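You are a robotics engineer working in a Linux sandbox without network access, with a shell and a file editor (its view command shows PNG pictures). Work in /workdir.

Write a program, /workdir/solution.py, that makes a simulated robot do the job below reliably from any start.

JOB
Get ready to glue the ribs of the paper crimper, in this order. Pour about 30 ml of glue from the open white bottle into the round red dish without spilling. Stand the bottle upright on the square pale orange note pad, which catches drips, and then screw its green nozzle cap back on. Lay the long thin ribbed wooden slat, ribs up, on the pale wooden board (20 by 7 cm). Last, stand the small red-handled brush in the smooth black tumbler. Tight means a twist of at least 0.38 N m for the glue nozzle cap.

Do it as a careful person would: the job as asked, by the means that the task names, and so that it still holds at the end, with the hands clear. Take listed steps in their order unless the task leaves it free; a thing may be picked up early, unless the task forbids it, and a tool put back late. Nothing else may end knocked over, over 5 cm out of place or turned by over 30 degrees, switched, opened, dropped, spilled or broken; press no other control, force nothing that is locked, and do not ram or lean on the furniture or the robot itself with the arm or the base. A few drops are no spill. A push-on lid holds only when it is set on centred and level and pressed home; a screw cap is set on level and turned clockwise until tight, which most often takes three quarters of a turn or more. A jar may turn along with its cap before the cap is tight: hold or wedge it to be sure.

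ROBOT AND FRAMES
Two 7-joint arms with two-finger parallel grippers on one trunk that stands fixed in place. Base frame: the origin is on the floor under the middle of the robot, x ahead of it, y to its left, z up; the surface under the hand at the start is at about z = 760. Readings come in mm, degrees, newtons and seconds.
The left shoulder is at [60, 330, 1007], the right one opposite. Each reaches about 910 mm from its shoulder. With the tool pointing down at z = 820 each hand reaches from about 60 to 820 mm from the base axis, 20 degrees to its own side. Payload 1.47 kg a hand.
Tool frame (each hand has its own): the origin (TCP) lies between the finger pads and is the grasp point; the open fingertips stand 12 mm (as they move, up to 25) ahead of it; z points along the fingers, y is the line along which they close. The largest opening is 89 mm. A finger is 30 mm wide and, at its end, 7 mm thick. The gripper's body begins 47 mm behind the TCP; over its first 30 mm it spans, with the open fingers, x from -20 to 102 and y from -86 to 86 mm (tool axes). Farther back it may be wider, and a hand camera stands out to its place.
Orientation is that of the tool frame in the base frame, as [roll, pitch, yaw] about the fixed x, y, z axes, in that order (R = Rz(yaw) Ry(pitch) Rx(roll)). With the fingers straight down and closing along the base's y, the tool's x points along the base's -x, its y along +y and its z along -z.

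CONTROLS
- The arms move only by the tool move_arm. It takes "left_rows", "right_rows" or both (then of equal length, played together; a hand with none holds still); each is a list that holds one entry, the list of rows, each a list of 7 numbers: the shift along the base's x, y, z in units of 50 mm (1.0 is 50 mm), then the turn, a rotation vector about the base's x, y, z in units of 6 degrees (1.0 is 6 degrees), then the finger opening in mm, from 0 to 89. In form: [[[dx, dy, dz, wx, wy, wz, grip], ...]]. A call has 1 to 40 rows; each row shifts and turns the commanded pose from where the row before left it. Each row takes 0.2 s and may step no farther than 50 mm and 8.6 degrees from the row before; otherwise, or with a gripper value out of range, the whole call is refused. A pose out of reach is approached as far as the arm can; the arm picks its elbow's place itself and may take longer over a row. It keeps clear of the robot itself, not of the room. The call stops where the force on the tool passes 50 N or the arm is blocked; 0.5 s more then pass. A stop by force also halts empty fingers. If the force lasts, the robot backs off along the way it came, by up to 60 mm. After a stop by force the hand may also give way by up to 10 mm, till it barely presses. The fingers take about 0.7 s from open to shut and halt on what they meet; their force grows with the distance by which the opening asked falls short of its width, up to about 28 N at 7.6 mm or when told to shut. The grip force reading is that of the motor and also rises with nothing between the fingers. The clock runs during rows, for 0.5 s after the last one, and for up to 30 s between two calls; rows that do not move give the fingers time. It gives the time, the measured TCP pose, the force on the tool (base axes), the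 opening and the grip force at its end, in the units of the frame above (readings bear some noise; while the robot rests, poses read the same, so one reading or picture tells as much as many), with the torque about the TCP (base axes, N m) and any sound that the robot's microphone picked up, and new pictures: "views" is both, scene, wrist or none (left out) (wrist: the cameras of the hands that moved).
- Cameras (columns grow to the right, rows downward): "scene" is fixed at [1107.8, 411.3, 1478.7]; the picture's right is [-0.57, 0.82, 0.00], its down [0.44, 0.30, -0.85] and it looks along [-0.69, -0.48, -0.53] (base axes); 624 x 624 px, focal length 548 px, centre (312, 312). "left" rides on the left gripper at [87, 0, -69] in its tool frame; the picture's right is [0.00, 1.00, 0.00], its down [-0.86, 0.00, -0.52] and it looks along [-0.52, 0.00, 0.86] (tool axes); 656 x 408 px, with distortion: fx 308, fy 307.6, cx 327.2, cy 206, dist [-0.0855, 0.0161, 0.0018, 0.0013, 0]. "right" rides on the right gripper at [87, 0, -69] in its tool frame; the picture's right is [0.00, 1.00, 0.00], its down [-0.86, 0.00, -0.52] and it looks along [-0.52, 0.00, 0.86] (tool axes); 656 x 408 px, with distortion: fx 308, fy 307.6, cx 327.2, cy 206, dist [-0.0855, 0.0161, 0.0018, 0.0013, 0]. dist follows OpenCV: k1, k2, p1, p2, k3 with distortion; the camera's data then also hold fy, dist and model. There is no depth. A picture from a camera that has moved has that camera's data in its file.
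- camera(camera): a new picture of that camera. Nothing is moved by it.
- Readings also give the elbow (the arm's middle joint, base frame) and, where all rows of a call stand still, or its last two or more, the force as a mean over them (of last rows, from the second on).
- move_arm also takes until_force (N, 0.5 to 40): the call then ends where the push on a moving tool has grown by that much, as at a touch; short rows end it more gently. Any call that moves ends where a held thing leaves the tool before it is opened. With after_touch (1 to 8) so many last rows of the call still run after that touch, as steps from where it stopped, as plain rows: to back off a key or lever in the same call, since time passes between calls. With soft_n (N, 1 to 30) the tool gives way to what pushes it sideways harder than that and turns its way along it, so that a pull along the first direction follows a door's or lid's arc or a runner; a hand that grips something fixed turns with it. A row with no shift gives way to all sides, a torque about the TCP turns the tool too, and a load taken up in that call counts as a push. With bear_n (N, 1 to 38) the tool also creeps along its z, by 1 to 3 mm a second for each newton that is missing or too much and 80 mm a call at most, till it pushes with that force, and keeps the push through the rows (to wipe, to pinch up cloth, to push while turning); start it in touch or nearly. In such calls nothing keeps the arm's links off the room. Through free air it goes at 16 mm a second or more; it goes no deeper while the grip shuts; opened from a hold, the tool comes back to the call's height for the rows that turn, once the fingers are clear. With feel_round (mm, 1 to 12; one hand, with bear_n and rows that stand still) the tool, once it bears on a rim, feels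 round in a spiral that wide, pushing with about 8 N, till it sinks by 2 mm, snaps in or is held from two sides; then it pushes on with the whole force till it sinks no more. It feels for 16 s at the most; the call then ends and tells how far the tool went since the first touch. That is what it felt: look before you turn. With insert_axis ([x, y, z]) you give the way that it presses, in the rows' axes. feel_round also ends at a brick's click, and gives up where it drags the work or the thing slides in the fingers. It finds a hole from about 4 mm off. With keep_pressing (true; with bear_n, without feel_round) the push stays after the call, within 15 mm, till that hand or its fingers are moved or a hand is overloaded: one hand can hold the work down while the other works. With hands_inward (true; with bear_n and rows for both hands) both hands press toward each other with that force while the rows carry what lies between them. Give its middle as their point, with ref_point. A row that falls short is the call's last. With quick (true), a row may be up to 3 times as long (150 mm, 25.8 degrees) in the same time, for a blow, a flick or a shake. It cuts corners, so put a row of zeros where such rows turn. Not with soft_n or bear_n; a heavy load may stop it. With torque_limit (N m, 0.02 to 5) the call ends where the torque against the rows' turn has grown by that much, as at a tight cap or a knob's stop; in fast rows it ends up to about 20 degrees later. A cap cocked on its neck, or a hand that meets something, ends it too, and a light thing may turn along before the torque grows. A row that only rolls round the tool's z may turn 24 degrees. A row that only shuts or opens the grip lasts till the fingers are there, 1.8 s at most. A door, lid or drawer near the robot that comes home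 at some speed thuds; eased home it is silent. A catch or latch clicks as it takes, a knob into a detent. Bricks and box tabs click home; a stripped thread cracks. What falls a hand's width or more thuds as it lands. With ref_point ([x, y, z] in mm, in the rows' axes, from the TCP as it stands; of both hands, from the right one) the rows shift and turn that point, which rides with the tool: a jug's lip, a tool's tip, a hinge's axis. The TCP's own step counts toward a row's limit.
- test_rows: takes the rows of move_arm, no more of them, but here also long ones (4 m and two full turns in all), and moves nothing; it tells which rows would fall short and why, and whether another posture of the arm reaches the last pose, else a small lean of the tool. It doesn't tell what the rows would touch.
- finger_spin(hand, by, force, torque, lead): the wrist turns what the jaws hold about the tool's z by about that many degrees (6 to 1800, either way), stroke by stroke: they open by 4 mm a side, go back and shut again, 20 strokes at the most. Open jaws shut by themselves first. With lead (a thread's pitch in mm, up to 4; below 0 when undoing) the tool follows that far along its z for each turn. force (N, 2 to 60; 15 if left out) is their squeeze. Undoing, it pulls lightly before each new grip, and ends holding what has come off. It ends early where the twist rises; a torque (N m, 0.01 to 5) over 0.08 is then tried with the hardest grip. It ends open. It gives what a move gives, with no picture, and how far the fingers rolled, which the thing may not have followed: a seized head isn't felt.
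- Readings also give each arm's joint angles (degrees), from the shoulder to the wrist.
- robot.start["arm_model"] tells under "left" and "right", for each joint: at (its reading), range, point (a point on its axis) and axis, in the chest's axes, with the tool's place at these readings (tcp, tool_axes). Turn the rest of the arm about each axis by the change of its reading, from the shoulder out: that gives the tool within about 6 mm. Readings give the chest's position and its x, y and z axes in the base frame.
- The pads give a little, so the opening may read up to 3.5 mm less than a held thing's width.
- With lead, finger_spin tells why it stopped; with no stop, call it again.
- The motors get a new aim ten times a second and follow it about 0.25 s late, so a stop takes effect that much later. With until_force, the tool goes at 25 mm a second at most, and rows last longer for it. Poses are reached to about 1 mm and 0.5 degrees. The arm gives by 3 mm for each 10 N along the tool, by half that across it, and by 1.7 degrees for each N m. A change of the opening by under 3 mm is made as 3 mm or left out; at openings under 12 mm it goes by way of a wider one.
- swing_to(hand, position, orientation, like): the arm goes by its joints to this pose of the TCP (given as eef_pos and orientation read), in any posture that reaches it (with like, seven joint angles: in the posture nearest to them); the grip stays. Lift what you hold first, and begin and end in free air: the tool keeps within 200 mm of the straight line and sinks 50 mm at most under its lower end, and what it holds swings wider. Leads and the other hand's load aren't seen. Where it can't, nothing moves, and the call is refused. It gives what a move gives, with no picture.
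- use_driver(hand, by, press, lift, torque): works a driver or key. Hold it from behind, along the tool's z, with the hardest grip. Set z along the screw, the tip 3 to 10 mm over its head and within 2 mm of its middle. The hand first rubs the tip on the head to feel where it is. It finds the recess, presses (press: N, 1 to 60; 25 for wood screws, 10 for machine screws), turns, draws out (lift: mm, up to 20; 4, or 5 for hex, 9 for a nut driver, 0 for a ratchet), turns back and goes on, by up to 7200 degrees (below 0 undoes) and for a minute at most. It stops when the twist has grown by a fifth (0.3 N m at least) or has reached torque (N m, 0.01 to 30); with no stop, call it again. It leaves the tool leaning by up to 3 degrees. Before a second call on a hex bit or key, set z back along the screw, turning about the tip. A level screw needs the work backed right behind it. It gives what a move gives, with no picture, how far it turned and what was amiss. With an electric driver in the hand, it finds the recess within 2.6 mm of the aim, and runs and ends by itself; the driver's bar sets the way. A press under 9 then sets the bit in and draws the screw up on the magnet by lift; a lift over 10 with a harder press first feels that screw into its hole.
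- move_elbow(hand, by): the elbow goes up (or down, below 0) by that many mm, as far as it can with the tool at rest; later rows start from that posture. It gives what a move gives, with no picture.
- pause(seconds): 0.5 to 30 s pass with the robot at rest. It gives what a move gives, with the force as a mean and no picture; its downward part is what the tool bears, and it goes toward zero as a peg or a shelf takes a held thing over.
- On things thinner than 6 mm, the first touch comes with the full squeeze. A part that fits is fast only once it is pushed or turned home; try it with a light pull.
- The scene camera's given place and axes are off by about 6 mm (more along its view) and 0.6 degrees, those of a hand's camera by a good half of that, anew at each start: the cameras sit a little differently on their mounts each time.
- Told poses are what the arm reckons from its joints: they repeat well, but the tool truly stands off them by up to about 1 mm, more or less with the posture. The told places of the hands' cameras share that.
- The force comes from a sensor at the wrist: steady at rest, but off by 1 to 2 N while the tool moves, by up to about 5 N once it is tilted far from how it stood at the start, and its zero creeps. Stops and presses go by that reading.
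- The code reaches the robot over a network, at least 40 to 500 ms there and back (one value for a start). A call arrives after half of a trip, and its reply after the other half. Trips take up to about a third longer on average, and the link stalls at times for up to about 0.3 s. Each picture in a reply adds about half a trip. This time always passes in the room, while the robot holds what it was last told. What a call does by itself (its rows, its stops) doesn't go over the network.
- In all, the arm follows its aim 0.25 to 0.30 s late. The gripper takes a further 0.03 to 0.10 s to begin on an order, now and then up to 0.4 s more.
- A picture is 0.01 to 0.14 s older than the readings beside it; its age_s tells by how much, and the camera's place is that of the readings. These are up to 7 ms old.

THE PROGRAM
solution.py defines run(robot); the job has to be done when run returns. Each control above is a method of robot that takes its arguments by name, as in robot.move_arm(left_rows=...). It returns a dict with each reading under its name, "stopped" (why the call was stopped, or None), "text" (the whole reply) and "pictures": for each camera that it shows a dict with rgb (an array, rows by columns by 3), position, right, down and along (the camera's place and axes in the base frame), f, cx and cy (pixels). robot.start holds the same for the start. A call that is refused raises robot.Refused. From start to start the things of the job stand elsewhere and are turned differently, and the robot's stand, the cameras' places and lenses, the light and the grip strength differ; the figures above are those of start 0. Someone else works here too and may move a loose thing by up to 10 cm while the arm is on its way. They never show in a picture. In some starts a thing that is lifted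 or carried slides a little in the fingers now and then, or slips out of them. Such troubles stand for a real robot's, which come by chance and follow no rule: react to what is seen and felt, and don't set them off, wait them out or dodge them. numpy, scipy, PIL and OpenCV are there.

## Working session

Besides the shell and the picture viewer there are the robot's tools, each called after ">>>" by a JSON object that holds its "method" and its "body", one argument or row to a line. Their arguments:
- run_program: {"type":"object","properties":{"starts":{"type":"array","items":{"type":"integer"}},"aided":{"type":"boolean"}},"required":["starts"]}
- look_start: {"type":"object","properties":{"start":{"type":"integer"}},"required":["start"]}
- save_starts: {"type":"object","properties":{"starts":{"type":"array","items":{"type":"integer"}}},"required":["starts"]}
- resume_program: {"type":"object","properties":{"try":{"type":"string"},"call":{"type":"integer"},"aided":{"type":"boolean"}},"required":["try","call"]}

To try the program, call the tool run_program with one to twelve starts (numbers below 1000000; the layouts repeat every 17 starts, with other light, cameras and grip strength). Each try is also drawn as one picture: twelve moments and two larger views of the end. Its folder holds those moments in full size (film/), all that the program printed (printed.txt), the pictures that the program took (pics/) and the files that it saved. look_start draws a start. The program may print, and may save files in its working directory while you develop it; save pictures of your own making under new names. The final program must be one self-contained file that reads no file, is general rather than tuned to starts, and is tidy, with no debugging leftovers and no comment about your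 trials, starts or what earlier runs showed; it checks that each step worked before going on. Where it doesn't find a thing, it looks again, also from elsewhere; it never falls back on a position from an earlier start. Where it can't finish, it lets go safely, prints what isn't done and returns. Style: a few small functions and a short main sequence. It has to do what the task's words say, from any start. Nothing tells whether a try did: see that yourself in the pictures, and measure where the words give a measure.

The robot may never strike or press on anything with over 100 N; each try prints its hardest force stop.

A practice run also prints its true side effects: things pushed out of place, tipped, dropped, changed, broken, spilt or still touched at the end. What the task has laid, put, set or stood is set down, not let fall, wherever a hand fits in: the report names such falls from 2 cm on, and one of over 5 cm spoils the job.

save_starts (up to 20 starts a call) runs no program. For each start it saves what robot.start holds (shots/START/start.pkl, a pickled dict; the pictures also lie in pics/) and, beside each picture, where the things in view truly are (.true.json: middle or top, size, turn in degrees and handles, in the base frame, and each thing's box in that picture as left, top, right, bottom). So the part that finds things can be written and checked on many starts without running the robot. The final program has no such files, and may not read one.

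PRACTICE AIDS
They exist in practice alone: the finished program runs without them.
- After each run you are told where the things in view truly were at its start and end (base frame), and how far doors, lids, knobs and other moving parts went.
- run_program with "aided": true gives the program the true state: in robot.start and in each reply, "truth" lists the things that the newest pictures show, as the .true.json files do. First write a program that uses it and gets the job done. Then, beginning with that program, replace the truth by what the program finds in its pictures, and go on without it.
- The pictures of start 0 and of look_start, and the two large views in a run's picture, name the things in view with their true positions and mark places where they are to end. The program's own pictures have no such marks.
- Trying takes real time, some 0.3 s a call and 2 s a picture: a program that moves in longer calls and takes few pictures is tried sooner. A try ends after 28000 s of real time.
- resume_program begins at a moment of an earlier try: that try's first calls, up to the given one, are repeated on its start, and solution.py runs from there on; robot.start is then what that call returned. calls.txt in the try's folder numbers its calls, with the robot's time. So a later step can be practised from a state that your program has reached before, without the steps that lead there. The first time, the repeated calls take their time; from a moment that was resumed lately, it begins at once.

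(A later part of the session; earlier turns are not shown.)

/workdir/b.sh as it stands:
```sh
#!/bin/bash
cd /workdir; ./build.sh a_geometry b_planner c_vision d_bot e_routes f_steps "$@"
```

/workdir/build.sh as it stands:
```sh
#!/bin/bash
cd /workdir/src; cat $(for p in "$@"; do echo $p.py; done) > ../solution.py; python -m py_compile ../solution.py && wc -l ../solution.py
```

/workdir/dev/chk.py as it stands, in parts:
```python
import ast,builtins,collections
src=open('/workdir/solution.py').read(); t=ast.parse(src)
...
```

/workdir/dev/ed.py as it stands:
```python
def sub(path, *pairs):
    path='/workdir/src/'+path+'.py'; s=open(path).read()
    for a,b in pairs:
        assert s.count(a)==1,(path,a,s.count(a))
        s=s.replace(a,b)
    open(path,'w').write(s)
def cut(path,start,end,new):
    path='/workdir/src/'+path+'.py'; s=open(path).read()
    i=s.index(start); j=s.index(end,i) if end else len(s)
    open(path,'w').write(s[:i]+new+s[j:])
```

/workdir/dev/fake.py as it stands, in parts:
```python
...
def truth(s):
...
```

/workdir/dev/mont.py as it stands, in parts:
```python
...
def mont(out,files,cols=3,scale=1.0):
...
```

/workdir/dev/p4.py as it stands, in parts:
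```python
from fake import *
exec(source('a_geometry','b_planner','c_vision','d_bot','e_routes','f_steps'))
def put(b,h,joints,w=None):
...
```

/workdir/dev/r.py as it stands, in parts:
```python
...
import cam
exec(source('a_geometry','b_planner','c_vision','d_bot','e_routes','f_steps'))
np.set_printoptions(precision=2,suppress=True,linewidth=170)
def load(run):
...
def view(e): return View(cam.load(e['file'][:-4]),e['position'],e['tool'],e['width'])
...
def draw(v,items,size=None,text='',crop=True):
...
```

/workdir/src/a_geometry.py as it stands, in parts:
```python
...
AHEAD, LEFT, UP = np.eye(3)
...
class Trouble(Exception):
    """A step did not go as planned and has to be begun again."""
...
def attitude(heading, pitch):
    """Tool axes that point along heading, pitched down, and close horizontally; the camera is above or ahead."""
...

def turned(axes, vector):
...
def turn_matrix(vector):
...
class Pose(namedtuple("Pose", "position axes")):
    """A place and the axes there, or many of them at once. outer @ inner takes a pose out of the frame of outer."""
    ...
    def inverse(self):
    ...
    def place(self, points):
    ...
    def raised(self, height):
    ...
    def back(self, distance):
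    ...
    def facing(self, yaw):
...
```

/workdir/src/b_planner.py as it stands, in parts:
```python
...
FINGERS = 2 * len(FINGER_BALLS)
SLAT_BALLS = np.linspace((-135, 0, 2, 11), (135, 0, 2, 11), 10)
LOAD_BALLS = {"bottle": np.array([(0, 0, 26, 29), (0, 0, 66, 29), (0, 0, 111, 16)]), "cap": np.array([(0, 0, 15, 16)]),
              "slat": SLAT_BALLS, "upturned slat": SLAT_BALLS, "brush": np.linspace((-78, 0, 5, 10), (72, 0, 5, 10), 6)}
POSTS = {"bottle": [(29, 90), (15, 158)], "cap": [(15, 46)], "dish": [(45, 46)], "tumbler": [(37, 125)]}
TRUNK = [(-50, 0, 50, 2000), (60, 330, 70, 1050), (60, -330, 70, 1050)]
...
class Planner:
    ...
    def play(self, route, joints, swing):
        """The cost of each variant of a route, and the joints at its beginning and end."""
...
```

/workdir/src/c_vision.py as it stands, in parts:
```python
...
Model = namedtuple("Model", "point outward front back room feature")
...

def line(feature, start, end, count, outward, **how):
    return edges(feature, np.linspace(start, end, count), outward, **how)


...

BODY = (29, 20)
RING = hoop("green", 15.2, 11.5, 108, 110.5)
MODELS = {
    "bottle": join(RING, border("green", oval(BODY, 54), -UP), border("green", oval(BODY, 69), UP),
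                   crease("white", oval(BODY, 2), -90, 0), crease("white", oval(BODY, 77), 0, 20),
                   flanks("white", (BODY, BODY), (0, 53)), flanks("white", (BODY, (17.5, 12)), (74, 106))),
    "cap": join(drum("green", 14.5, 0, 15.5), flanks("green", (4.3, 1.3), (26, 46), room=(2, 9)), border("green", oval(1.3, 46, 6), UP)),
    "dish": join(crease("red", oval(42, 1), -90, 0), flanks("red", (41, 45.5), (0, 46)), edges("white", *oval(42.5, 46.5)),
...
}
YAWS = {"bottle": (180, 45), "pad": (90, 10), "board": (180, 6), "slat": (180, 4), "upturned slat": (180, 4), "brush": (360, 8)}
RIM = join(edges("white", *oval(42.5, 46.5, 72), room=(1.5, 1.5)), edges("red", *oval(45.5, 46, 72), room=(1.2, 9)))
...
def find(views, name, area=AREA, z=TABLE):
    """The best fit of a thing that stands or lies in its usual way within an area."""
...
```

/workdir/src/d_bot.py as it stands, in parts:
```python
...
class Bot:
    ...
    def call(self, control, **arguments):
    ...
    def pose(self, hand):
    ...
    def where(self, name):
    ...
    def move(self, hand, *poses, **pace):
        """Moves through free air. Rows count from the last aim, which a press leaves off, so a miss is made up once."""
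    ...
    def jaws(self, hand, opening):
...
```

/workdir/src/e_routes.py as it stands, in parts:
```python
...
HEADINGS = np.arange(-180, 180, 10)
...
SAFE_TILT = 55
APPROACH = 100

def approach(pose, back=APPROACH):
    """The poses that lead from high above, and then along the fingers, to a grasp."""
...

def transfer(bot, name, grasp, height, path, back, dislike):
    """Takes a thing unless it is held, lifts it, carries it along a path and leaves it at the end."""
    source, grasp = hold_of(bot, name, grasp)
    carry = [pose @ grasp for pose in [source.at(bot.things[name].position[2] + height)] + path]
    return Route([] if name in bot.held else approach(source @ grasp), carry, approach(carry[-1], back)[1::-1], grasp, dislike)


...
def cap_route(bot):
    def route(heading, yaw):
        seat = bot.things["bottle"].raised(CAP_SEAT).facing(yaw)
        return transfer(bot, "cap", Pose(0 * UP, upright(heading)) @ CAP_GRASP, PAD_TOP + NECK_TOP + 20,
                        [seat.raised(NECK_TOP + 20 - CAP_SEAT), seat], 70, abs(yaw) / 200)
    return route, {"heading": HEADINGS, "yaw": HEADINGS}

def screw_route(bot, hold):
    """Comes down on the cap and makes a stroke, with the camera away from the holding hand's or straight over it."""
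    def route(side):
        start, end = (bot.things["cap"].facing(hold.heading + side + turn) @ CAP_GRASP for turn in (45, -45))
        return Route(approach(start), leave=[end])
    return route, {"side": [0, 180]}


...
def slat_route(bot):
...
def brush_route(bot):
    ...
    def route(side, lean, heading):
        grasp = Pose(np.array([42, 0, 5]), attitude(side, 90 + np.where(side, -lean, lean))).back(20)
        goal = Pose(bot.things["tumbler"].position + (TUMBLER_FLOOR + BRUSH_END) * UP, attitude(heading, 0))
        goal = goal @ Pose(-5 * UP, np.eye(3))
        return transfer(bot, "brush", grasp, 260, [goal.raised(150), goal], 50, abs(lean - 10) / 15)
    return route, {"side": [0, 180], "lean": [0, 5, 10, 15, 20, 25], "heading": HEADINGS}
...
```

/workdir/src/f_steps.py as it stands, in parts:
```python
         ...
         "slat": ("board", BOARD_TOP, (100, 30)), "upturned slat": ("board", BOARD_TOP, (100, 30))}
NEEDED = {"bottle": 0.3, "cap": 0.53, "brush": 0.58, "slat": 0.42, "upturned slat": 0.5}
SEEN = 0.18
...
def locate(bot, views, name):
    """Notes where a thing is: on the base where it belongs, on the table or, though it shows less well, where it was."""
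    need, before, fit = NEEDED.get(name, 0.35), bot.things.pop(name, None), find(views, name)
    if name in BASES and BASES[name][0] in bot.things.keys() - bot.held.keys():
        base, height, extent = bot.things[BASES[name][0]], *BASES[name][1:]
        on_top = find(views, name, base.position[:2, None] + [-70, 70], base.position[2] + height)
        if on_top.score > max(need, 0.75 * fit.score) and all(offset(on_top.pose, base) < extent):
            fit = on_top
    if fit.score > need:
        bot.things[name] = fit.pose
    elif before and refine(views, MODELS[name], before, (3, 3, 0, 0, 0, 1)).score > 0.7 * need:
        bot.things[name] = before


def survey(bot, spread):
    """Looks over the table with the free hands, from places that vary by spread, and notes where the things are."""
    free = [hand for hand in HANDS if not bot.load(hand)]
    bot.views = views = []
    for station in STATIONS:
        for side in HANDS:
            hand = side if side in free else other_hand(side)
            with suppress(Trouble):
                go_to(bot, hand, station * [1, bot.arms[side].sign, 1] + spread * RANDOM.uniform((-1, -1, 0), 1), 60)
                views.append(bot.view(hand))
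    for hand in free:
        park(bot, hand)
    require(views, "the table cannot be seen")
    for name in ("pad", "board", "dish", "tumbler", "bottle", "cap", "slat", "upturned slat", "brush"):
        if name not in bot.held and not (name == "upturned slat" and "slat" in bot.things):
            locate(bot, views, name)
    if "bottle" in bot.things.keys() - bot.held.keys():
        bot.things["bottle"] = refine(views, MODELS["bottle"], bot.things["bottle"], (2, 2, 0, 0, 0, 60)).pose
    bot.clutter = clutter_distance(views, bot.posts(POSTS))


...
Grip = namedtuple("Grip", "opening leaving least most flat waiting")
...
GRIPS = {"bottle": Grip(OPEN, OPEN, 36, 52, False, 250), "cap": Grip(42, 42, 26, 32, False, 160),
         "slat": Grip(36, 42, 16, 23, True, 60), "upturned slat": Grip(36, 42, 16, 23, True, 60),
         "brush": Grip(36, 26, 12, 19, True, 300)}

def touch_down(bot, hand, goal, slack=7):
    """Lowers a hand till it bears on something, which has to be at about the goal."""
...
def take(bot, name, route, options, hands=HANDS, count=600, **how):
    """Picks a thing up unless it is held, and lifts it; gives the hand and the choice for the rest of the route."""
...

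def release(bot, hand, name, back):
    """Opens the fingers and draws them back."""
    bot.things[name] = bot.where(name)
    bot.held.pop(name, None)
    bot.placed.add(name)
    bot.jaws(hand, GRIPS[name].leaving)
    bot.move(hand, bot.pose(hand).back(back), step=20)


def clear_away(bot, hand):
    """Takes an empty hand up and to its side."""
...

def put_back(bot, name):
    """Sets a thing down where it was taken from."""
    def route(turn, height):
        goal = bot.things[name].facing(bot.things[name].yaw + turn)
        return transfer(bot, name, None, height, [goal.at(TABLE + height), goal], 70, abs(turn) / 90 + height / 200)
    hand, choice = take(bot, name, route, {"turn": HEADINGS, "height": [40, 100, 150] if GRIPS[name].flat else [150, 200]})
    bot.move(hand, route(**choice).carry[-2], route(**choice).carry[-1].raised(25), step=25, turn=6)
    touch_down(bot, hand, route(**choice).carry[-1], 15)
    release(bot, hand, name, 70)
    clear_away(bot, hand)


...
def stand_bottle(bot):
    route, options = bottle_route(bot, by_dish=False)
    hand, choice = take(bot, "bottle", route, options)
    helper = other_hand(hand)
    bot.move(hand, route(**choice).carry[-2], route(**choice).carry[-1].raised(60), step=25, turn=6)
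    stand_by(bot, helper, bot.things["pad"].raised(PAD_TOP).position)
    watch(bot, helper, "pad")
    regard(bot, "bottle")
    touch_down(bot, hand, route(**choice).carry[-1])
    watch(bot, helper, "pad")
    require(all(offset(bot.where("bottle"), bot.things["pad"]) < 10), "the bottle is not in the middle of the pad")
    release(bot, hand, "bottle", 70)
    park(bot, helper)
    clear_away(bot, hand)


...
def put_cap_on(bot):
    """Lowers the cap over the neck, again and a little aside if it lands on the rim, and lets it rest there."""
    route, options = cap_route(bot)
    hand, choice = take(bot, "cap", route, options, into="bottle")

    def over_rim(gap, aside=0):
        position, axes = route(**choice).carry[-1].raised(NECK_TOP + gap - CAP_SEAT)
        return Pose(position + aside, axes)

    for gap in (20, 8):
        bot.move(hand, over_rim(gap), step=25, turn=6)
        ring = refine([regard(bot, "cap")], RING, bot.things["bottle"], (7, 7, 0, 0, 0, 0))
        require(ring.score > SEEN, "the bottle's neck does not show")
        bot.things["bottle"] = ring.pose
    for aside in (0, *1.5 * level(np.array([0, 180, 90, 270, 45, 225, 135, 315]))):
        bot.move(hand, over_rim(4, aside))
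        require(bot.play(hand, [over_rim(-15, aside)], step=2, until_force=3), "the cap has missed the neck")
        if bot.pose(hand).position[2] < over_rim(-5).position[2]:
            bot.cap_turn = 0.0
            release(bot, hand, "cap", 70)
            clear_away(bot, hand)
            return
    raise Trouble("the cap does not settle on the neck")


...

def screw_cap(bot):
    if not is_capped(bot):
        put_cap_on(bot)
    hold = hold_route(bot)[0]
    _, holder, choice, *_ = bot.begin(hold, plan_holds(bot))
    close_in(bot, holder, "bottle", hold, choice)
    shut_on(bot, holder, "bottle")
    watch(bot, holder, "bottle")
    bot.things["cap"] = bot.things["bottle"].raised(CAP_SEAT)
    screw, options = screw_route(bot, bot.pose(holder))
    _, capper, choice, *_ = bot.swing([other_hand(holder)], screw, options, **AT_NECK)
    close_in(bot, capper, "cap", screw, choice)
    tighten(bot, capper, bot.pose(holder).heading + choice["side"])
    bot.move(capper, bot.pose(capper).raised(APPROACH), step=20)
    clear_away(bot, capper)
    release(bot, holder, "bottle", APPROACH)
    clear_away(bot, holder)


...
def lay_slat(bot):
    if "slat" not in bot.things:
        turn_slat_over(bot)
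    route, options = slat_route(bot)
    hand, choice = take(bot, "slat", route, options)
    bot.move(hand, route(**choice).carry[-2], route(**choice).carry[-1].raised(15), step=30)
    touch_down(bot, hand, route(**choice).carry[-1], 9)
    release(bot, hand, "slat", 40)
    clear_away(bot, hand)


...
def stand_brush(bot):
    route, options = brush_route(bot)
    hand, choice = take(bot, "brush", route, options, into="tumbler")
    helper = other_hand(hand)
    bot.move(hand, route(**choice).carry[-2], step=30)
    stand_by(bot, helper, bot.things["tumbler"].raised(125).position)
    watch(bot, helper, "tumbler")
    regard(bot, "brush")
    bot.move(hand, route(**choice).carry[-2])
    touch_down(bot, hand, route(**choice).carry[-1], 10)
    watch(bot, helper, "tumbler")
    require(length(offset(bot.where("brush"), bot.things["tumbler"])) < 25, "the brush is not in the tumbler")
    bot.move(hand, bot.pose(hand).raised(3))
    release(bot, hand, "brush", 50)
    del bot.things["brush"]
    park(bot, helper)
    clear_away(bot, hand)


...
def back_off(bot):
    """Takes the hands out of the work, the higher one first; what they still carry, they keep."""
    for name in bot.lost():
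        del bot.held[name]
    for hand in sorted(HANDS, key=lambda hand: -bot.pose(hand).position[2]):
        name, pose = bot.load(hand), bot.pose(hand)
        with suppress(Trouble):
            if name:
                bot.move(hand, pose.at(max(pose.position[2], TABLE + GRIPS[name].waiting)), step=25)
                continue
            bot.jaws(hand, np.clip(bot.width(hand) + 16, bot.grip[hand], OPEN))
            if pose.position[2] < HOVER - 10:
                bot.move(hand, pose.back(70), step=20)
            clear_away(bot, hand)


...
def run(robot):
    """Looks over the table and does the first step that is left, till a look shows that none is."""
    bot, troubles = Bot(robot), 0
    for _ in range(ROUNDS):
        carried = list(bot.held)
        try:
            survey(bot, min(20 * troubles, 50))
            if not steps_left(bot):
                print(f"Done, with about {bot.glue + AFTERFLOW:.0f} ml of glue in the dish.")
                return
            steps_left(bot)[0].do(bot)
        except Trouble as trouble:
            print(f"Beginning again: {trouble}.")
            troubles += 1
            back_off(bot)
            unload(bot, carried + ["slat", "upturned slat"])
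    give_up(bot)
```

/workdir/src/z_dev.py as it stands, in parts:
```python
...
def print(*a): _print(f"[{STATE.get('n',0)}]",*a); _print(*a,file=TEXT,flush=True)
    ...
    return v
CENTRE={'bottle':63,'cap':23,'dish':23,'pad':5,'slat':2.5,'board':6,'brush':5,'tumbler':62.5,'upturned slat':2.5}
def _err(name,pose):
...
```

>>> {"method": "run_program", "body": {
  "starts": [208,212,213,210],
  "aided": true
}}

```text
start 208: the program ran to its end; ended at 163 s after 106 calls; force stops 0; side effects: glue bottle/cap was dropped, not set down; picture: runs/031_start208/film.png
truly, at the start (base frame, mm): white glue bottle middle [524.0, 4.0, 823.0], turned -23.0 degrees; glue dish middle [346.0, 260.0, 783.0], turned -112.0 degrees; sticky notes middle [348.0, 133.0, 765.0], turned -125.0 degrees; three-rib crimper slat middle [641.0, -245.0, 762.0], turned -90.0 degrees; scrap board middle [508.0, -302.0, 766.0], turned 61.0 degrees; glue brush middle [323.0, -260.0, 765.0], turned 93.0 degrees; black tumbler middle [731.0, 127.0, 823.0], turned -14.0 degrees; glue nozzle cap middle [410.0, -50.0, 783.0], turned 90.0 degrees; stapler arm middle [535.0, 272.0, 801.0], turned to -0.0 degrees (shut 0.0, open 9.0)
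truly, at the end (base frame, mm): white glue bottle middle [524.0, 4.0, 823.0], turned -23.0 degrees; glue dish middle [346.0, 260.0, 783.0], turned -112.0 degrees; sticky notes middle [348.0, 133.0, 765.0], turned -125.0 degrees; three-rib crimper slat middle [641.0, -245.0, 762.0], turned -90.0 degrees; scrap board middle [508.0, -302.0, 766.0], turned 61.0 degrees; glue brush middle [323.0, -260.0, 765.0], turned 93.0 degrees; black tumbler middle [731.0, 127.0, 823.0], turned -14.0 degrees; glue stick cap middle [430.0, 480.0, 842.0], turned 90.0 degrees; stapler arm middle [535.0, 272.0, 801.0], turned to -0.0 degrees (shut 0.0, open 9.0); glue stick middle [430.0, 480.0, 804.0], turned 90.0 degrees; stapler middle [535.0, 270.0, 776.0], turned 98.0 degrees; glue nozzle cap middle [521.0, -139.0, 783.0], turned -28.0 degrees; binder clip handle middle [611.0, 361.0, 779.0], turned to -0.0 degrees (shut 0.0, open 42.0); bone folder middle [340.0, 530.0, 763.0], turned 90.0 degrees; binder clip middle [614.0, 362.0, 767.0], turned 110.0 degrees; binder clip handle middle [655.0, 332.0, 779.0], turned to -0.0 degrees (shut 0.0, open 42.0)
truly, parts that move: stapler arm turns from 0 (shut) to 9 (open) degrees: -0 at the start, -0 to -0 on the way, -0 at the end; spring clamp arm turns from 0 (shut) to 36 (open) degrees: -0 at the start, -0 to -0 on the way, -0 at the end; binder clip handle turns from 0 (shut) to 42 (open) degrees: -0 at the start, -0 to -0 on the way, -0 at the end; binder clip handle turns from 0 (shut) to 42 (open) degrees: -0 at the start, -0 to -0 on the way, -0 at the end
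[8] {'name': 'glue nozzle cap', 'centre': [410.0, -50.0, 783.0], 'size': [30.0, 30.0, 46.0], 'yaw': 90.0, 'tilt': 0, 'foot_top_z': [760.0, 806.0], 'when': 2}
[28] {'name': 'glue nozzle cap', 'centre': [402.0, -65.0, 783.0], 'size': [30.0, 30.0, 46.0], 'yaw': 86.0, 'tilt': 0, 'foot_top_z': [760.0, 806.0], 'when': 7}
[48] {'name': 'glue nozzle cap', 'centre': [438.0, -64.0, 783.0], 'size': [30.0, 30.0, 46.0], 'yaw': 83.0, 'tilt': 0, 'foot_top_z': [760.0, 806.0], 'when': 13}
[68] {'name': 'glue nozzle cap', 'centre': [439.0, -64.0, 783.0], 'size': [30.0, 30.0, 46.0], 'yaw': 83.0, 'tilt': 0, 'foot_top_z': [760.0, 806.0], 'when': 19}
[88] {'name': 'glue nozzle cap', 'centre': [521.0, -139.0, 783.0], 'size': [30.0, 30.0, 46.0], 'yaw': -28.0, 'tilt': 0, 'foot_top_z': [760.0, 806.0], 'when': 25}

start 212: the program ran to its end; ended at 163 s after 106 calls; force stops 0; side effects: glue bottle/cap was dropped, not set down; picture: runs/031_start212/film.png
truly, at the start (base frame, mm): white glue bottle middle [603.0, -241.0, 823.0], turned -153.0 degrees; glue dish middle [463.0, 152.0, 783.0], turned -92.0 degrees; sticky notes middle [306.0, 88.0, 765.0], turned 94.0 degrees; three-rib crimper slat middle [678.0, -273.0, 762.0], turned -91.0 degrees; scrap board middle [559.0, -381.0, 766.0], turned 130.0 degrees; glue brush middle [332.0, -168.0, 765.0], turned 67.0 degrees; black tumbler middle [720.0, 56.0, 823.0], turned -123.0 degrees; glue nozzle cap middle [460.0, -100.0, 783.0], turned 90.0 degrees
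truly, at the end (base frame, mm): white glue bottle middle [603.0, -241.0, 823.0], turned -153.0 degrees; glue dish middle [463.0, 152.0, 783.0], turned -92.0 degrees; sticky notes middle [306.0, 88.0, 765.0], turned 94.0 degrees; three-rib crimper slat middle [678.0, -273.0, 762.0], turned -91.0 degrees; scrap board middle [559.0, -381.0, 766.0], turned 130.0 degrees; glue brush middle [332.0, -168.0, 765.0], turned 67.0 degrees; black tumbler middle [720.0, 56.0, 823.0], turned -123.0 degrees; glue stick cap middle [480.0, 430.0, 842.0], turned 90.0 degrees; glue stick middle [480.0, 430.0, 804.0], turned 90.0 degrees; stapler arm middle [585.0, 222.0, 801.0], turned to -0.0 degrees (shut 0.0, open 9.0); bone folder middle [390.0, 480.0, 763.0], turned 90.0 degrees; stapler middle [585.0, 220.0, 776.0], turned 98.0 degrees; glue nozzle cap middle [558.0, -99.0, 783.0], turned 95.0 degrees; binder clip handle middle [662.0, 311.0, 779.0], turned to -0.0 degrees (shut 0.0, open 42.0); binder clip middle [664.0, 312.0, 767.0], turned 110.0 degrees; binder clip handle middle [705.0, 282.0, 779.0], turned to -0.0 degrees (shut 0.0, open 42.0)
truly, parts that move: spring clamp arm turns from 0 (shut) to 36 (open) degrees: -0 at the start, -0 to -0 on the way, -0 at the end; stapler arm turns from 0 (shut) to 9 (open) degrees: -0 at the start, -0 to -0 on the way, -0 at the end; binder clip handle turns from 0 (shut) to 42 (open) degrees: -0 at the start, -0 to -0 on the way, -0 at the end; binder clip handle turns from 0 (shut) to 42 (open) degrees: -0 at the start, -0 to -0 on the way, -0 at the end
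[8] {'name': 'glue nozzle cap', 'centre': [460.0, -100.0, 783.0], 'size': [30.0, 30.0, 46.0], 'yaw': 90.0, 'tilt': 0, 'foot_top_z': [760.0, 806.0], 'when': 2}
[28] {'name': 'glue nozzle cap', 'centre': [460.0, -100.0, 783.0], 'size': [30.0, 30.0, 46.0], 'yaw': 93.0, 'tilt': 0, 'foot_top_z': [760.0, 806.0], 'when': 7}
[48] {'name': 'glue nozzle cap', 'centre': [489.0, -101.0, 783.0], 'size': [30.0, 30.0, 46.0], 'yaw': 96.0, 'tilt': 0, 'foot_top_z': [760.0, 806.0], 'when': 13}
[68] {'name': 'glue nozzle cap', 'centre': [488.0, -101.0, 783.0], 'size': [30.0, 30.0, 46.0], 'yaw': 94.0, 'tilt': 0, 'foot_top_z': [760.0, 806.0], 'when': 19}
[88] {'name': 'glue nozzle cap', 'centre': [558.0, -99.0, 783.0], 'size': [30.0, 30.0, 46.0], 'yaw': 95.0, 'tilt': 0, 'foot_top_z': [760.0, 806.0], 'when': 25}

start 213: the program ran to its end; ended at 166 s after 106 calls; force stops 0; side effects: glue bottle/cap was dropped, not set down; picture: runs/031_start213/film.png
truly, at the start (base frame, mm): white glue bottle middle [533.0, -19.0, 823.0], turned -30.0 degrees; glue dish middle [432.0, 323.0, 783.0], turned -102.0 degrees; sticky notes middle [262.0, -58.0, 765.0], turned 132.0 degrees; three-rib crimper slat middle [677.0, -117.0, 762.0], turned -84.0 degrees; scrap board middle [505.0, -159.0, 766.0], turned 5.0 degrees; glue brush middle [318.0, -360.0, 765.0], turned -8.0 degrees; black tumbler middle [557.0, 105.0, 823.0], turned 133.0 degrees; stapler arm middle [535.0, 272.0, 801.0], turned to -0.0 degrees (shut 0.0, open 9.0); glue nozzle cap middle [410.0, -50.0, 783.0], turned 90.0 degrees; stapler middle [535.0, 270.0, 776.0], turned 98.0 degrees
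truly, at the end (base frame, mm): white glue bottle middle [533.0, -19.0, 823.0], turned -30.0 degrees; glue dish middle [432.0, 323.0, 783.0], turned -102.0 degrees; sticky notes middle [262.0, -58.0, 765.0], turned 132.0 degrees; three-rib crimper slat middle [677.0, -117.0, 762.0], turned -84.0 degrees; scrap board middle [505.0, -159.0, 766.0], turned 5.0 degrees; glue brush middle [318.0, -360.0, 765.0], turned -8.0 degrees; black tumbler middle [557.0, 105.0, 823.0], turned 133.0 degrees; glue stick cap middle [430.0, 480.0, 842.0], turned 90.0 degrees; stapler arm middle [535.0, 272.0, 801.0], turned to -0.0 degrees (shut 0.0, open 9.0); glue stick middle [430.0, 480.0, 804.0], turned 90.0 degrees; stapler middle [535.0, 270.0, 776.0], turned 98.0 degrees; binder clip handle middle [611.0, 361.0, 779.0], turned to -0.0 degrees (shut 0.0, open 42.0); bone folder middle [340.0, 530.0, 763.0], turned 90.0 degrees; binder clip middle [614.0, 362.0, 767.0], turned 110.0 degrees; glue nozzle cap middle [471.0, -47.0, 783.0], turned 91.0 degrees; binder clip handle middle [655.0, 332.0, 779.0], turned to -0.0 degrees (shut 0.0, open 42.0)
truly, parts that move: stapler arm turns from 0 (shut) to 9 (open) degrees: -0 at the start, -0 to -0 on the way, -0 at the end; spring clamp arm turns from 0 (shut) to 36 (open) degrees: -0 at the start, -0 to -0 on the way, -0 at the end; binder clip handle turns from 0 (shut) to 42 (open) degrees: -0 at the start, -0 to -0 on the way, -0 at the end; binder clip handle turns from 0 (shut) to 42 (open) degrees: -0 at the start, -0 to -0 on the way, -0 at the end; binder clip handle turns from 0 (shut) to 42 (open) degrees: -0 at the start, -0 to -0 on the way, -0 at the end
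[8] {'name': 'glue nozzle cap', 'centre': [410.0, -50.0, 783.0], 'size': [30.0, 30.0, 46.0], 'yaw': 90.0, 'tilt': 0, 'foot_top_z': [760.0, 806.0], 'when': 2}
[28] {'name': 'glue nozzle cap', 'centre': [409.0, -50.0, 783.0], 'size': [30.0, 30.0, 46.0], 'yaw': 86.0, 'tilt': 0, 'foot_top_z': [760.0, 806.0], 'when': 7}
[48] {'name': 'glue nozzle cap', 'centre': [440.0, -48.0, 783.0], 'size': [30.0, 30.0, 46.0], 'yaw': 91.0, 'tilt': 0, 'foot_top_z': [760.0, 806.0], 'when': 13}
[68] {'name': 'glue nozzle cap', 'centre': [442.0, -47.0, 783.0], 'size': [30.0, 30.0, 46.0], 'yaw': 90.0, 'tilt': 0, 'foot_top_z': [760.0, 806.0], 'when': 19}
[88] {'name': 'glue nozzle cap', 'centre': [471.0, -47.0, 783.0], 'size': [30.0, 30.0, 46.0], 'yaw': 91.0, 'tilt': 0, 'foot_top_z': [760.0, 806.0], 'when': 25}

start 210: the program ran to its end; ended at 93 s after 65 calls; force stops 0; side effects: glue bottle/cap was dropped, not set down; picture: runs/031_start210/film.png
truly, at the start (base frame, mm): white glue bottle middle [367.0, 136.0, 823.0], turned 113.0 degrees; glue dish middle [401.0, 401.0, 783.0], turned -158.0 degrees; sticky notes middle [257.0, -21.0, 765.0], turned -27.0 degrees; three-rib crimper slat middle [668.0, -90.0, 762.0], turned 84.0 degrees; scrap board middle [526.0, -296.0, 766.0], turned 118.0 degrees; glue brush middle [345.0, -223.0, 765.0], turned -119.0 degrees; black tumbler middle [556.0, 125.0, 823.0], turned 1.0 degrees; stapler arm middle [535.0, 321.0, 801.0], turned to -0.0 degrees (shut 0.0, open 9.0); glue nozzle cap middle [410.0, 0.0, 783.0], turned 90.0 degrees
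truly, at the end (base frame, mm): white glue bottle middle [367.0, 136.0, 823.0], turned 113.0 degrees; glue dish middle [401.0, 401.0, 783.0], turned -158.0 degrees; sticky notes middle [257.0, -21.0, 765.0], turned -27.0 degrees; three-rib crimper slat middle [668.0, -90.0, 762.0], turned 84.0 degrees; scrap board middle [526.0, -296.0, 766.0], turned 118.0 degrees; glue brush middle [345.0, -223.0, 765.0], turned -119.0 degrees; black tumbler middle [556.0, 125.0, 823.0], turned 1.0 degrees; stapler arm middle [535.0, 321.0, 801.0], turned to -0.0 degrees (shut 0.0, open 9.0); stapler middle [535.0, 320.0, 776.0], turned 98.0 degrees; glue stick cap middle [430.0, 530.0, 842.0], turned 90.0 degrees; glue stick middle [430.0, 530.0, 804.0], turned 90.0 degrees; binder clip handle middle [612.0, 411.0, 779.0], turned to -0.0 degrees (shut 0.0, open 42.0); eraser middle [640.0, 270.0, 766.0], turned 120.0 degrees; binder clip middle [614.0, 411.0, 767.0], turned 110.0 degrees; finished prop bag middle [500.0, -550.0, 783.0]; binder clip handle middle [655.0, 382.0, 779.0], turned to -0.0 degrees (shut 0.0, open 42.0)
truly, parts that move: stapler arm turns from 0 (shut) to 9 (open) degrees: -0 at the start, -0 to -0 on the way, -0 at the end; spring clamp arm turns from 0 (shut) to 36 (open) degrees: -0 at the start, -0 to -0 on the way, -0 at the end; binder clip handle turns from 0 (shut) to 42 (open) degrees: -0 at the start, -0 to -0 on the way, -0 at the end; binder clip handle turns from 0 (shut) to 42 (open) degrees: -0 at the start, -0 to -0 on the way, -0 at the end; binder clip handle turns from 0 (shut) to 42 (open) degrees: -0 at the start, -0 to -0 on the way, -0 at the end
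[8] {'name': 'glue nozzle cap', 'centre': [410.0, 0.0, 783.0], 'size': [30.0, 30.0, 46.0], 'yaw': 90.0, 'tilt': 0, 'foot_top_z': [760.0, 806.0], 'when': 2}
[28] {'name': 'glue nozzle cap', 'centre': [410.0, 0.0, 783.0], 'size': [30.0, 30.0, 46.0], 'yaw': 87.0, 'tilt': 0, 'foot_top_z': [760.0, 806.0], 'when': 7}
[48] {'name': 'glue nozzle cap', 'centre': [557.0, 37.0, 771.0], 'size': [30.0, 30.0, 46.0], 'yaw': -46.0, 'tilt': 114, 'foot_top_z': [743.0, 798.0], 'when': 13}
[48] {'name': 'glue nozzle cap', 'centre': [557.0, 37.0, 771.0], 'size': [30.0, 30.0, 46.0], 'yaw': -46.0, 'tilt': 114, 'foot_top_z': [743.0, 798.0], 'when': 13}
```

```bash
cd /workdir/dev && export OMP_NUM_THREADS=1 OPENBLAS_NUM_THREADS=1 && python - <<'EOF'
from ed import *
sub('c_vision',
('''YAWS = {"bottle": (180, 45),''','''MODELS["fallen cap"] = carried(MODELS["cap"], Pose(SKIRT * UP, turn_matrix(114 * LEFT)) @ Pose(-7.75 * UP, np.eye(3)))
YAWS = {"bottle": (180, 45), "fallen cap": (360, 30),'''),
('''BODY = (29, 20)
''','''BODY = (29, 20)
SKIRT = 16.6
'''),
('''def line(feature, start''','''def carried(model, pose):
    return Model(pose.place(model.point), *(turned(pose.axes, vectors) for vectors in model[1:4]), *model[4:])


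def line(feature, start'''))
EOF
cat > c1.py <<'EOF'
from r import *
for run in sys.argv[1:]:
    L=load(run); E=L[-8:] if run[:3]=='031' else [e for e in L if e['tag']=='survey'][-8:]
    views=[view(e) for e in E]; ims=[]
    for name in ('cap','fallen cap'):
        t=time.time(); f=find(views,name); print(run,name,f'{f.score:.2f}',f.pose.position,round(f.pose.yaw),round(time.time()-t,1),'s')
        if run=='031_start210': ims+=[draw(v,[(MODELS[name],f.pose)],200) for v in views]
    if ims: mont('/workdir/my/m.png',ims,8,1)
EOF
python c1.py 031_start210 031_start208 029_start208 029_start212
```

```text
031_start210 cap 0.45 [566.04  38.61 760.  ] 0 2.2 s
031_start210 fallen cap 0.57 [568.3  37.9 760. ] -174 6.2 s
031_start208 cap 0.82 [ 523.69 -141.29  760.  ] 0 1.8 s
031_start208 fallen cap 0.64 [ 522.15 -138.77  760.  ] -93 4.7 s
029_start208 cap 0.47 [431.62 491.45 760.  ] 0 1.9 s
029_start208 fallen cap 0.48 [431.69 485.86 760.  ] 86 6.2 s
029_start212 cap 0.46 [482.54 444.05 760.  ] 0 1.8 s
029_start212 fallen cap 0.46 [480.31 437.61 760.  ] 81 5.1 s
```

View /workdir/my/m.png

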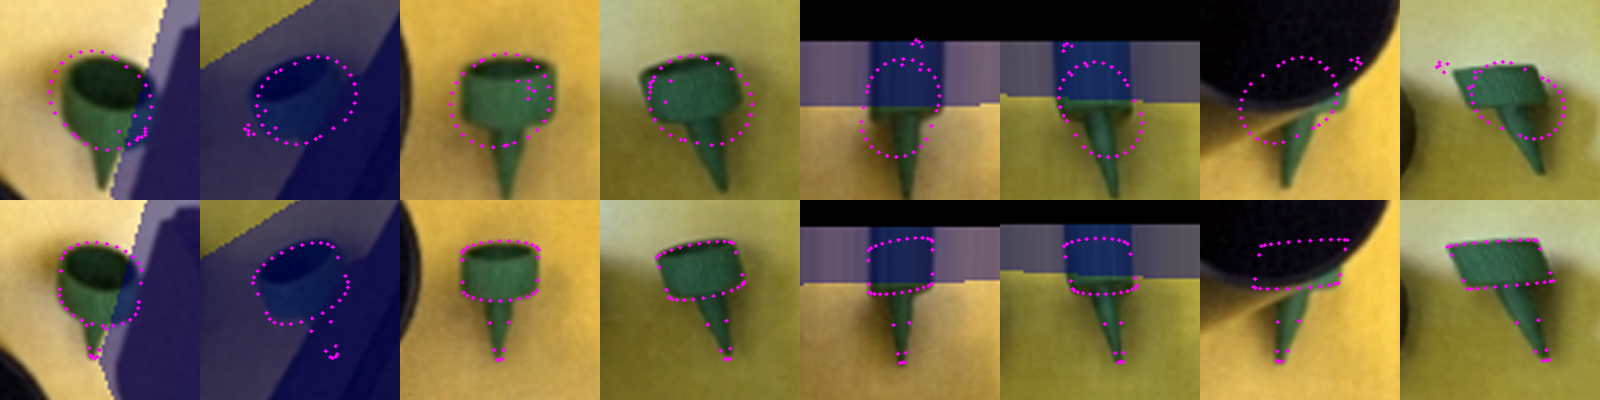

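```bash
cd /workdir/dev && export OMP_NUM_THREADS=1 OPENBLAS_NUM_THREADS=1 && python - <<'EOF'
from ed import *
sub('b_planner',
('''"cap": np.array([(0, 0, 15, 16)]),
              "slat": SLAT_BALLS, "upturned slat": SLAT_BALLS, "brush"''','''"slat": SLAT_BALLS, "upturned slat": SLAT_BALLS,
              "cap": CAP_BALLS, "fallen cap": CAP_BALLS, "brush"'''),
('''SLAT_BALLS = np''','''CAP_BALLS = np.array([(0, 0, 15, 16)])
SLAT_BALLS = np'''))
sub('e_routes',
('''def screw_route(bot, hold):''','''def righting_route(bot):
    """Takes the fallen cap across its skirt, from the nozzle's side, and tips it back on its base."""
    def route(side, lean, turn):
        cap, skirt = bot.things["fallen cap"], Pose(SKIRT * UP, np.eye(3))
        grasp = Pose(skirt.position, attitude(side, 90 + np.where(side, -lean, lean))).back(15.5)
        goal = cap.facing(cap.yaw + turn) @ Pose(17 * UP, turn_matrix(-95 * LEFT)) @ skirt.inverse()
        return transfer(bot, "fallen cap", grasp, 60, [goal.raised(60), goal], 70, abs(turn) / 180)
    return route, {"side": [0, 180], "lean": np.arange(35, 61, 5), "turn": HEADINGS}


def screw_route(bot, hold):'''))
sub('f_steps',
('''NEEDED = {"bottle": 0.3, "cap": 0.53,''','''FALLEN = {"fallen cap": "cap", "upturned slat": "slat"}
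NEEDED = {"bottle": 0.3, "cap": 0.53, "fallen cap": 0.52,'''),
('''    if fit.score > need:
        bot.things[name] = fit.pose
''','''    if name == "cap" and find(views, "fallen cap", fit.pose.position[:2, None] + [-30, 30]).score > max(need, fit.score):
        return
    if fit.score > need:
        bot.things[name] = fit.pose
'''),
('''"cap", "slat", "upturned slat", "brush"):
        if name not in bot.held and not (name == "upturned slat" and "slat" in bot.things):''',
'''"cap", "slat", "brush", *FALLEN):
        if name not in bot.held and FALLEN.get(name) not in bot.things:'''),
('''         "brush": Grip(36, 26, 12, 19, True, 300)}''','''         "brush": Grip(36, 26, 12, 19, True, 300), "fallen cap": Grip(46, 46, 26, 33, True, 100)}'''),
('''def put_back(bot, name):''','''def set_down(bot, name, route, options):
    """Takes a thing unless it is held, and lets go of it where it meets the table at the route's end."""
    hand, choice = take(bot, name, route, options)
    bot.move(hand, route(**choice).carry[-2], route(**choice).carry[-1].raised(20), step=30, turn=6)
    touch_down(bot, hand, route(**choice).carry[-1], 12)
    release(bot, hand, name, 60)
    clear_away(bot, hand)


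def put_back(bot, name):'''),
('''    hand, choice = take(bot, name, route, {"turn": HEADINGS, "height": [40, 100, 150] if GRIPS[name].flat else [150, 200]})
    bot.move(hand, route(**choice).carry[-2], route(**choice).carry[-1].raised(25), step=25, turn=6)
    touch_down(bot, hand, route(**choice).carry[-1], 15)
    release(bot, hand, name, 70)
    clear_away(bot, hand)
''','''    set_down(bot, name, route, {"turn": HEADINGS, "height": [40, 100, 150] if GRIPS[name].flat else [150, 200]})
'''),
('''    route, options = slat_route(bot)
    hand, choice = take(bot, "slat", route, options)
    bot.move(hand, route(**choice).carry[-2], route(**choice).carry[-1].raised(15), step=30)
    touch_down(bot, hand, route(**choice).carry[-1], 9)
    release(bot, hand, "slat", 40)
    clear_away(bot, hand)
''','''    set_down(bot, "slat", *slat_route(bot))
'''),
('''def screw_cap(bot):
''','''def screw_cap(bot):
    if "cap" not in bot.things:
        set_down(bot, "fallen cap", *righting_route(bot))
        return
'''),
('''carried + ["slat", "upturned slat"]''','''carried + ["slat", *FALLEN]'''))
sub('z_dev',("'upturned slat':2.5}","'upturned slat':2.5,'fallen cap':11}"))
EOF
grep -n "goal\], 40" ../src/e_routes.py
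```

```text
107:        return transfer(bot, "slat", slat_grasp(side, along, lean), height, [goal.at(TABLE + height), goal], 40,
116:        return transfer(bot, "upturned slat", slat_grasp(side, along, lean), height, [goal], 40, (along / 25) ** 2 + abs(lean) / 3)
```

```bash
cd /workdir/dev && export OMP_NUM_THREADS=1 OPENBLAS_NUM_THREADS=1 && python - <<'EOF'
from ed import *
sub('e_routes',
("APPROACH = 100","APPROACH, RETREAT = 100, 60"),
("def transfer(bot, name, grasp, height, path, back, dislike):","def transfer(bot, name, grasp, height, path, dislike):"),
("approach(carry[-1], back)[1::-1]","approach(carry[-1], RETREAT)[1::-1]"),
("goal], 70,\n                        (skew","goal],\n                        (skew"),
("seat], 70, abs(yaw)","seat], abs(yaw)"),
("goal], 70, abs(turn) / 180","goal], abs(turn) / 180"),
("goal], 40,\n                        (along","goal],\n                        (along"),
("[goal], 40, (along","[goal], (along"),
("goal], 50, abs(lean","goal], abs(lean"))
sub('f_steps',
("def release(bot, hand, name, back):","def release(bot, hand, name):"),
("bot.pose(hand).back(back), step=20)","bot.pose(hand).back(RETREAT), step=20)"),
("route(**choice).carry[-1].raised(20), step=30, turn=6)","route(**choice).carry[-1].raised(18), step=30, turn=6)"),
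("release(bot, hand, name, 60)","release(bot, hand, name)"),
("goal], 70, abs(turn) / 90","goal], abs(turn) / 90"),
('release(bot, hand, "bottle", 70)','release(bot, hand, "bottle")'),
('release(bot, hand, "cap", 70)','release(bot, hand, "cap")'),
('release(bot, holder, "bottle", APPROACH)','release(bot, holder, "bottle")'),
('release(bot, hand, "brush", 50)','release(bot, hand, "brush")'),
('pose.back(70), step=20','pose.back(RETREAT), step=20'),
('release(bot, hand, name, 70)','release(bot, hand, name)'))
EOF
cd ..; cat > src/x5.py <<'EOF'
DOSE=-5
STEPS=STEPS[:3]
EOF
./b.sh z_dev x5; python dev/chk.py; tail -30 runs/031_start210/calls.txt | head -14
```

```text
1425 ../solution.py
undefined set()
unused []
36 55.4 s camera
37 56.6 s move_arm
38 57.8 s move_arm
39 59.9 s move_arm
40 61.2 s move_arm
41 62.0 s move_arm
42 66.6 s pause
43 66.6 s camera
44 67.7 s move_arm
45 68.9 s move_arm
46 71.5 s swing_to
47 73.4 s swing_to
48 73.5 s camera
49 75.4 s swing_to
```

>>> {"method": "resume_program", "body": {
  "try": "031_start210",
  "call": 48,
  "aided": true
}}

```text
start 210: the program ran to its end; ended at 613 s after 240 calls; force stops 0; side effects: glue bottle/cap was dropped, not set down; picture: runs/032_start210/film.png
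truly, at the start (base frame, mm): white glue bottle middle [367.0, 136.0, 823.0], turned 113.0 degrees; glue dish middle [401.0, 401.0, 783.0], turned -158.0 degrees; sticky notes middle [257.0, -21.0, 765.0], turned -27.0 degrees; three-rib crimper slat middle [668.0, -90.0, 762.0], turned 84.0 degrees; scrap board middle [526.0, -296.0, 766.0], turned 118.0 degrees; glue brush middle [345.0, -223.0, 765.0], turned -119.0 degrees; black tumbler middle [556.0, 125.0, 823.0], turned 1.0 degrees; stapler arm middle [535.0, 321.0, 801.0], turned to -0.0 degrees (shut 0.0, open 9.0); glue nozzle cap middle [410.0, 0.0, 783.0], turned 90.0 degrees
truly, at the end (base frame, mm): white glue bottle middle [263.0, -22.0, 833.0], turned 173.0 degrees; glue dish middle [401.0, 401.0, 783.0], turned -158.0 degrees; sticky notes middle [257.0, -21.0, 765.0], turned -27.0 degrees; three-rib crimper slat middle [668.0, -90.0, 762.0], turned 84.0 degrees; scrap board middle [526.0, -296.0, 766.0], turned 118.0 degrees; glue brush middle [345.0, -223.0, 765.0], turned -119.0 degrees; black tumbler middle [556.0, 125.0, 823.0], turned 1.0 degrees; glue stick cap middle [430.0, 530.0, 842.0], turned 90.0 degrees; glue stick middle [430.0, 530.0, 804.0], turned 90.0 degrees; bone folder middle [340.0, 580.0, 763.0], turned 90.0 degrees; finished prop bag middle [500.0, -550.0, 783.0]; yardstick middle [270.0, 700.0, 761.0], turned 90.0 degrees; stapler arm middle [535.0, 321.0, 801.0], turned to -0.0 degrees (shut 0.0, open 9.0); spring clamp arm middle [382.0, 749.0, 773.0], turned to -0.0 degrees (shut 0.0, open 36.0); spring clamp middle [413.0, 745.0, 773.0], turned 90.0 degrees; stapler middle [535.0, 320.0, 776.0], turned 98.0 degrees
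truly, parts that move: stapler arm turns from 0 (shut) to 9 (open) degrees: -0 at the start, -0 to -0 on the way, -0 at the end; spring clamp arm turns from 0 (shut) to 36 (open) degrees: -0 at the start, -0 to -0 on the way, -0 at the end; binder clip handle turns from 0 (shut) to 42 (open) degrees: -0 at the start, -0 to -0 on the way, -0 at the end; binder clip handle turns from 0 (shut) to 42 (open) degrees: -0 at the start, -0 to -0 on the way, -0 at the end; binder clip handle turns from 0 (shut) to 42 (open) degrees: -0 at the start, -0 to -0 on the way, -0 at the end
[60] Beginning again: no way was found that is in reach and clear.
[84] Beginning again: no way was found that is in reach and clear.
[108] Beginning again: no way was found that is in reach and clear.
[132] Beginning again: no way was found that is in reach and clear.
[156] Beginning again: no way was found that is in reach and clear.
[180] Beginning again: no way was found that is in reach and clear.
[204] Beginning again: no way was found that is in reach and clear.
[228] Beginning again: no way was found that is in reach and clear.
[240] Not done: screw the cap on tight
```

```bash
cd /workdir; cat > src/x5.py <<'EOF'
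DOSE=-5
STEPS=STEPS[:3]
ROUNDS=6
_put=put_cap_on
def put_cap_on(bot):
    if STATE.get('dropped'): return _put(bot)
    STATE['dropped']=1
    hand,choice=take(bot,'cap',*cap_route(bot),into='bottle')
    p=bot.pose(hand); q=Pose(p.position-60*UP,attitude(p.heading,35))
    bot.play(hand,[q]); bot.held.clear(); bot.jaws(hand,45); bot.call('pause',seconds=3)
    raise Trouble('test drop')
EOF
./b.sh z_dev x5
```

```text
1434 ../solution.py
```

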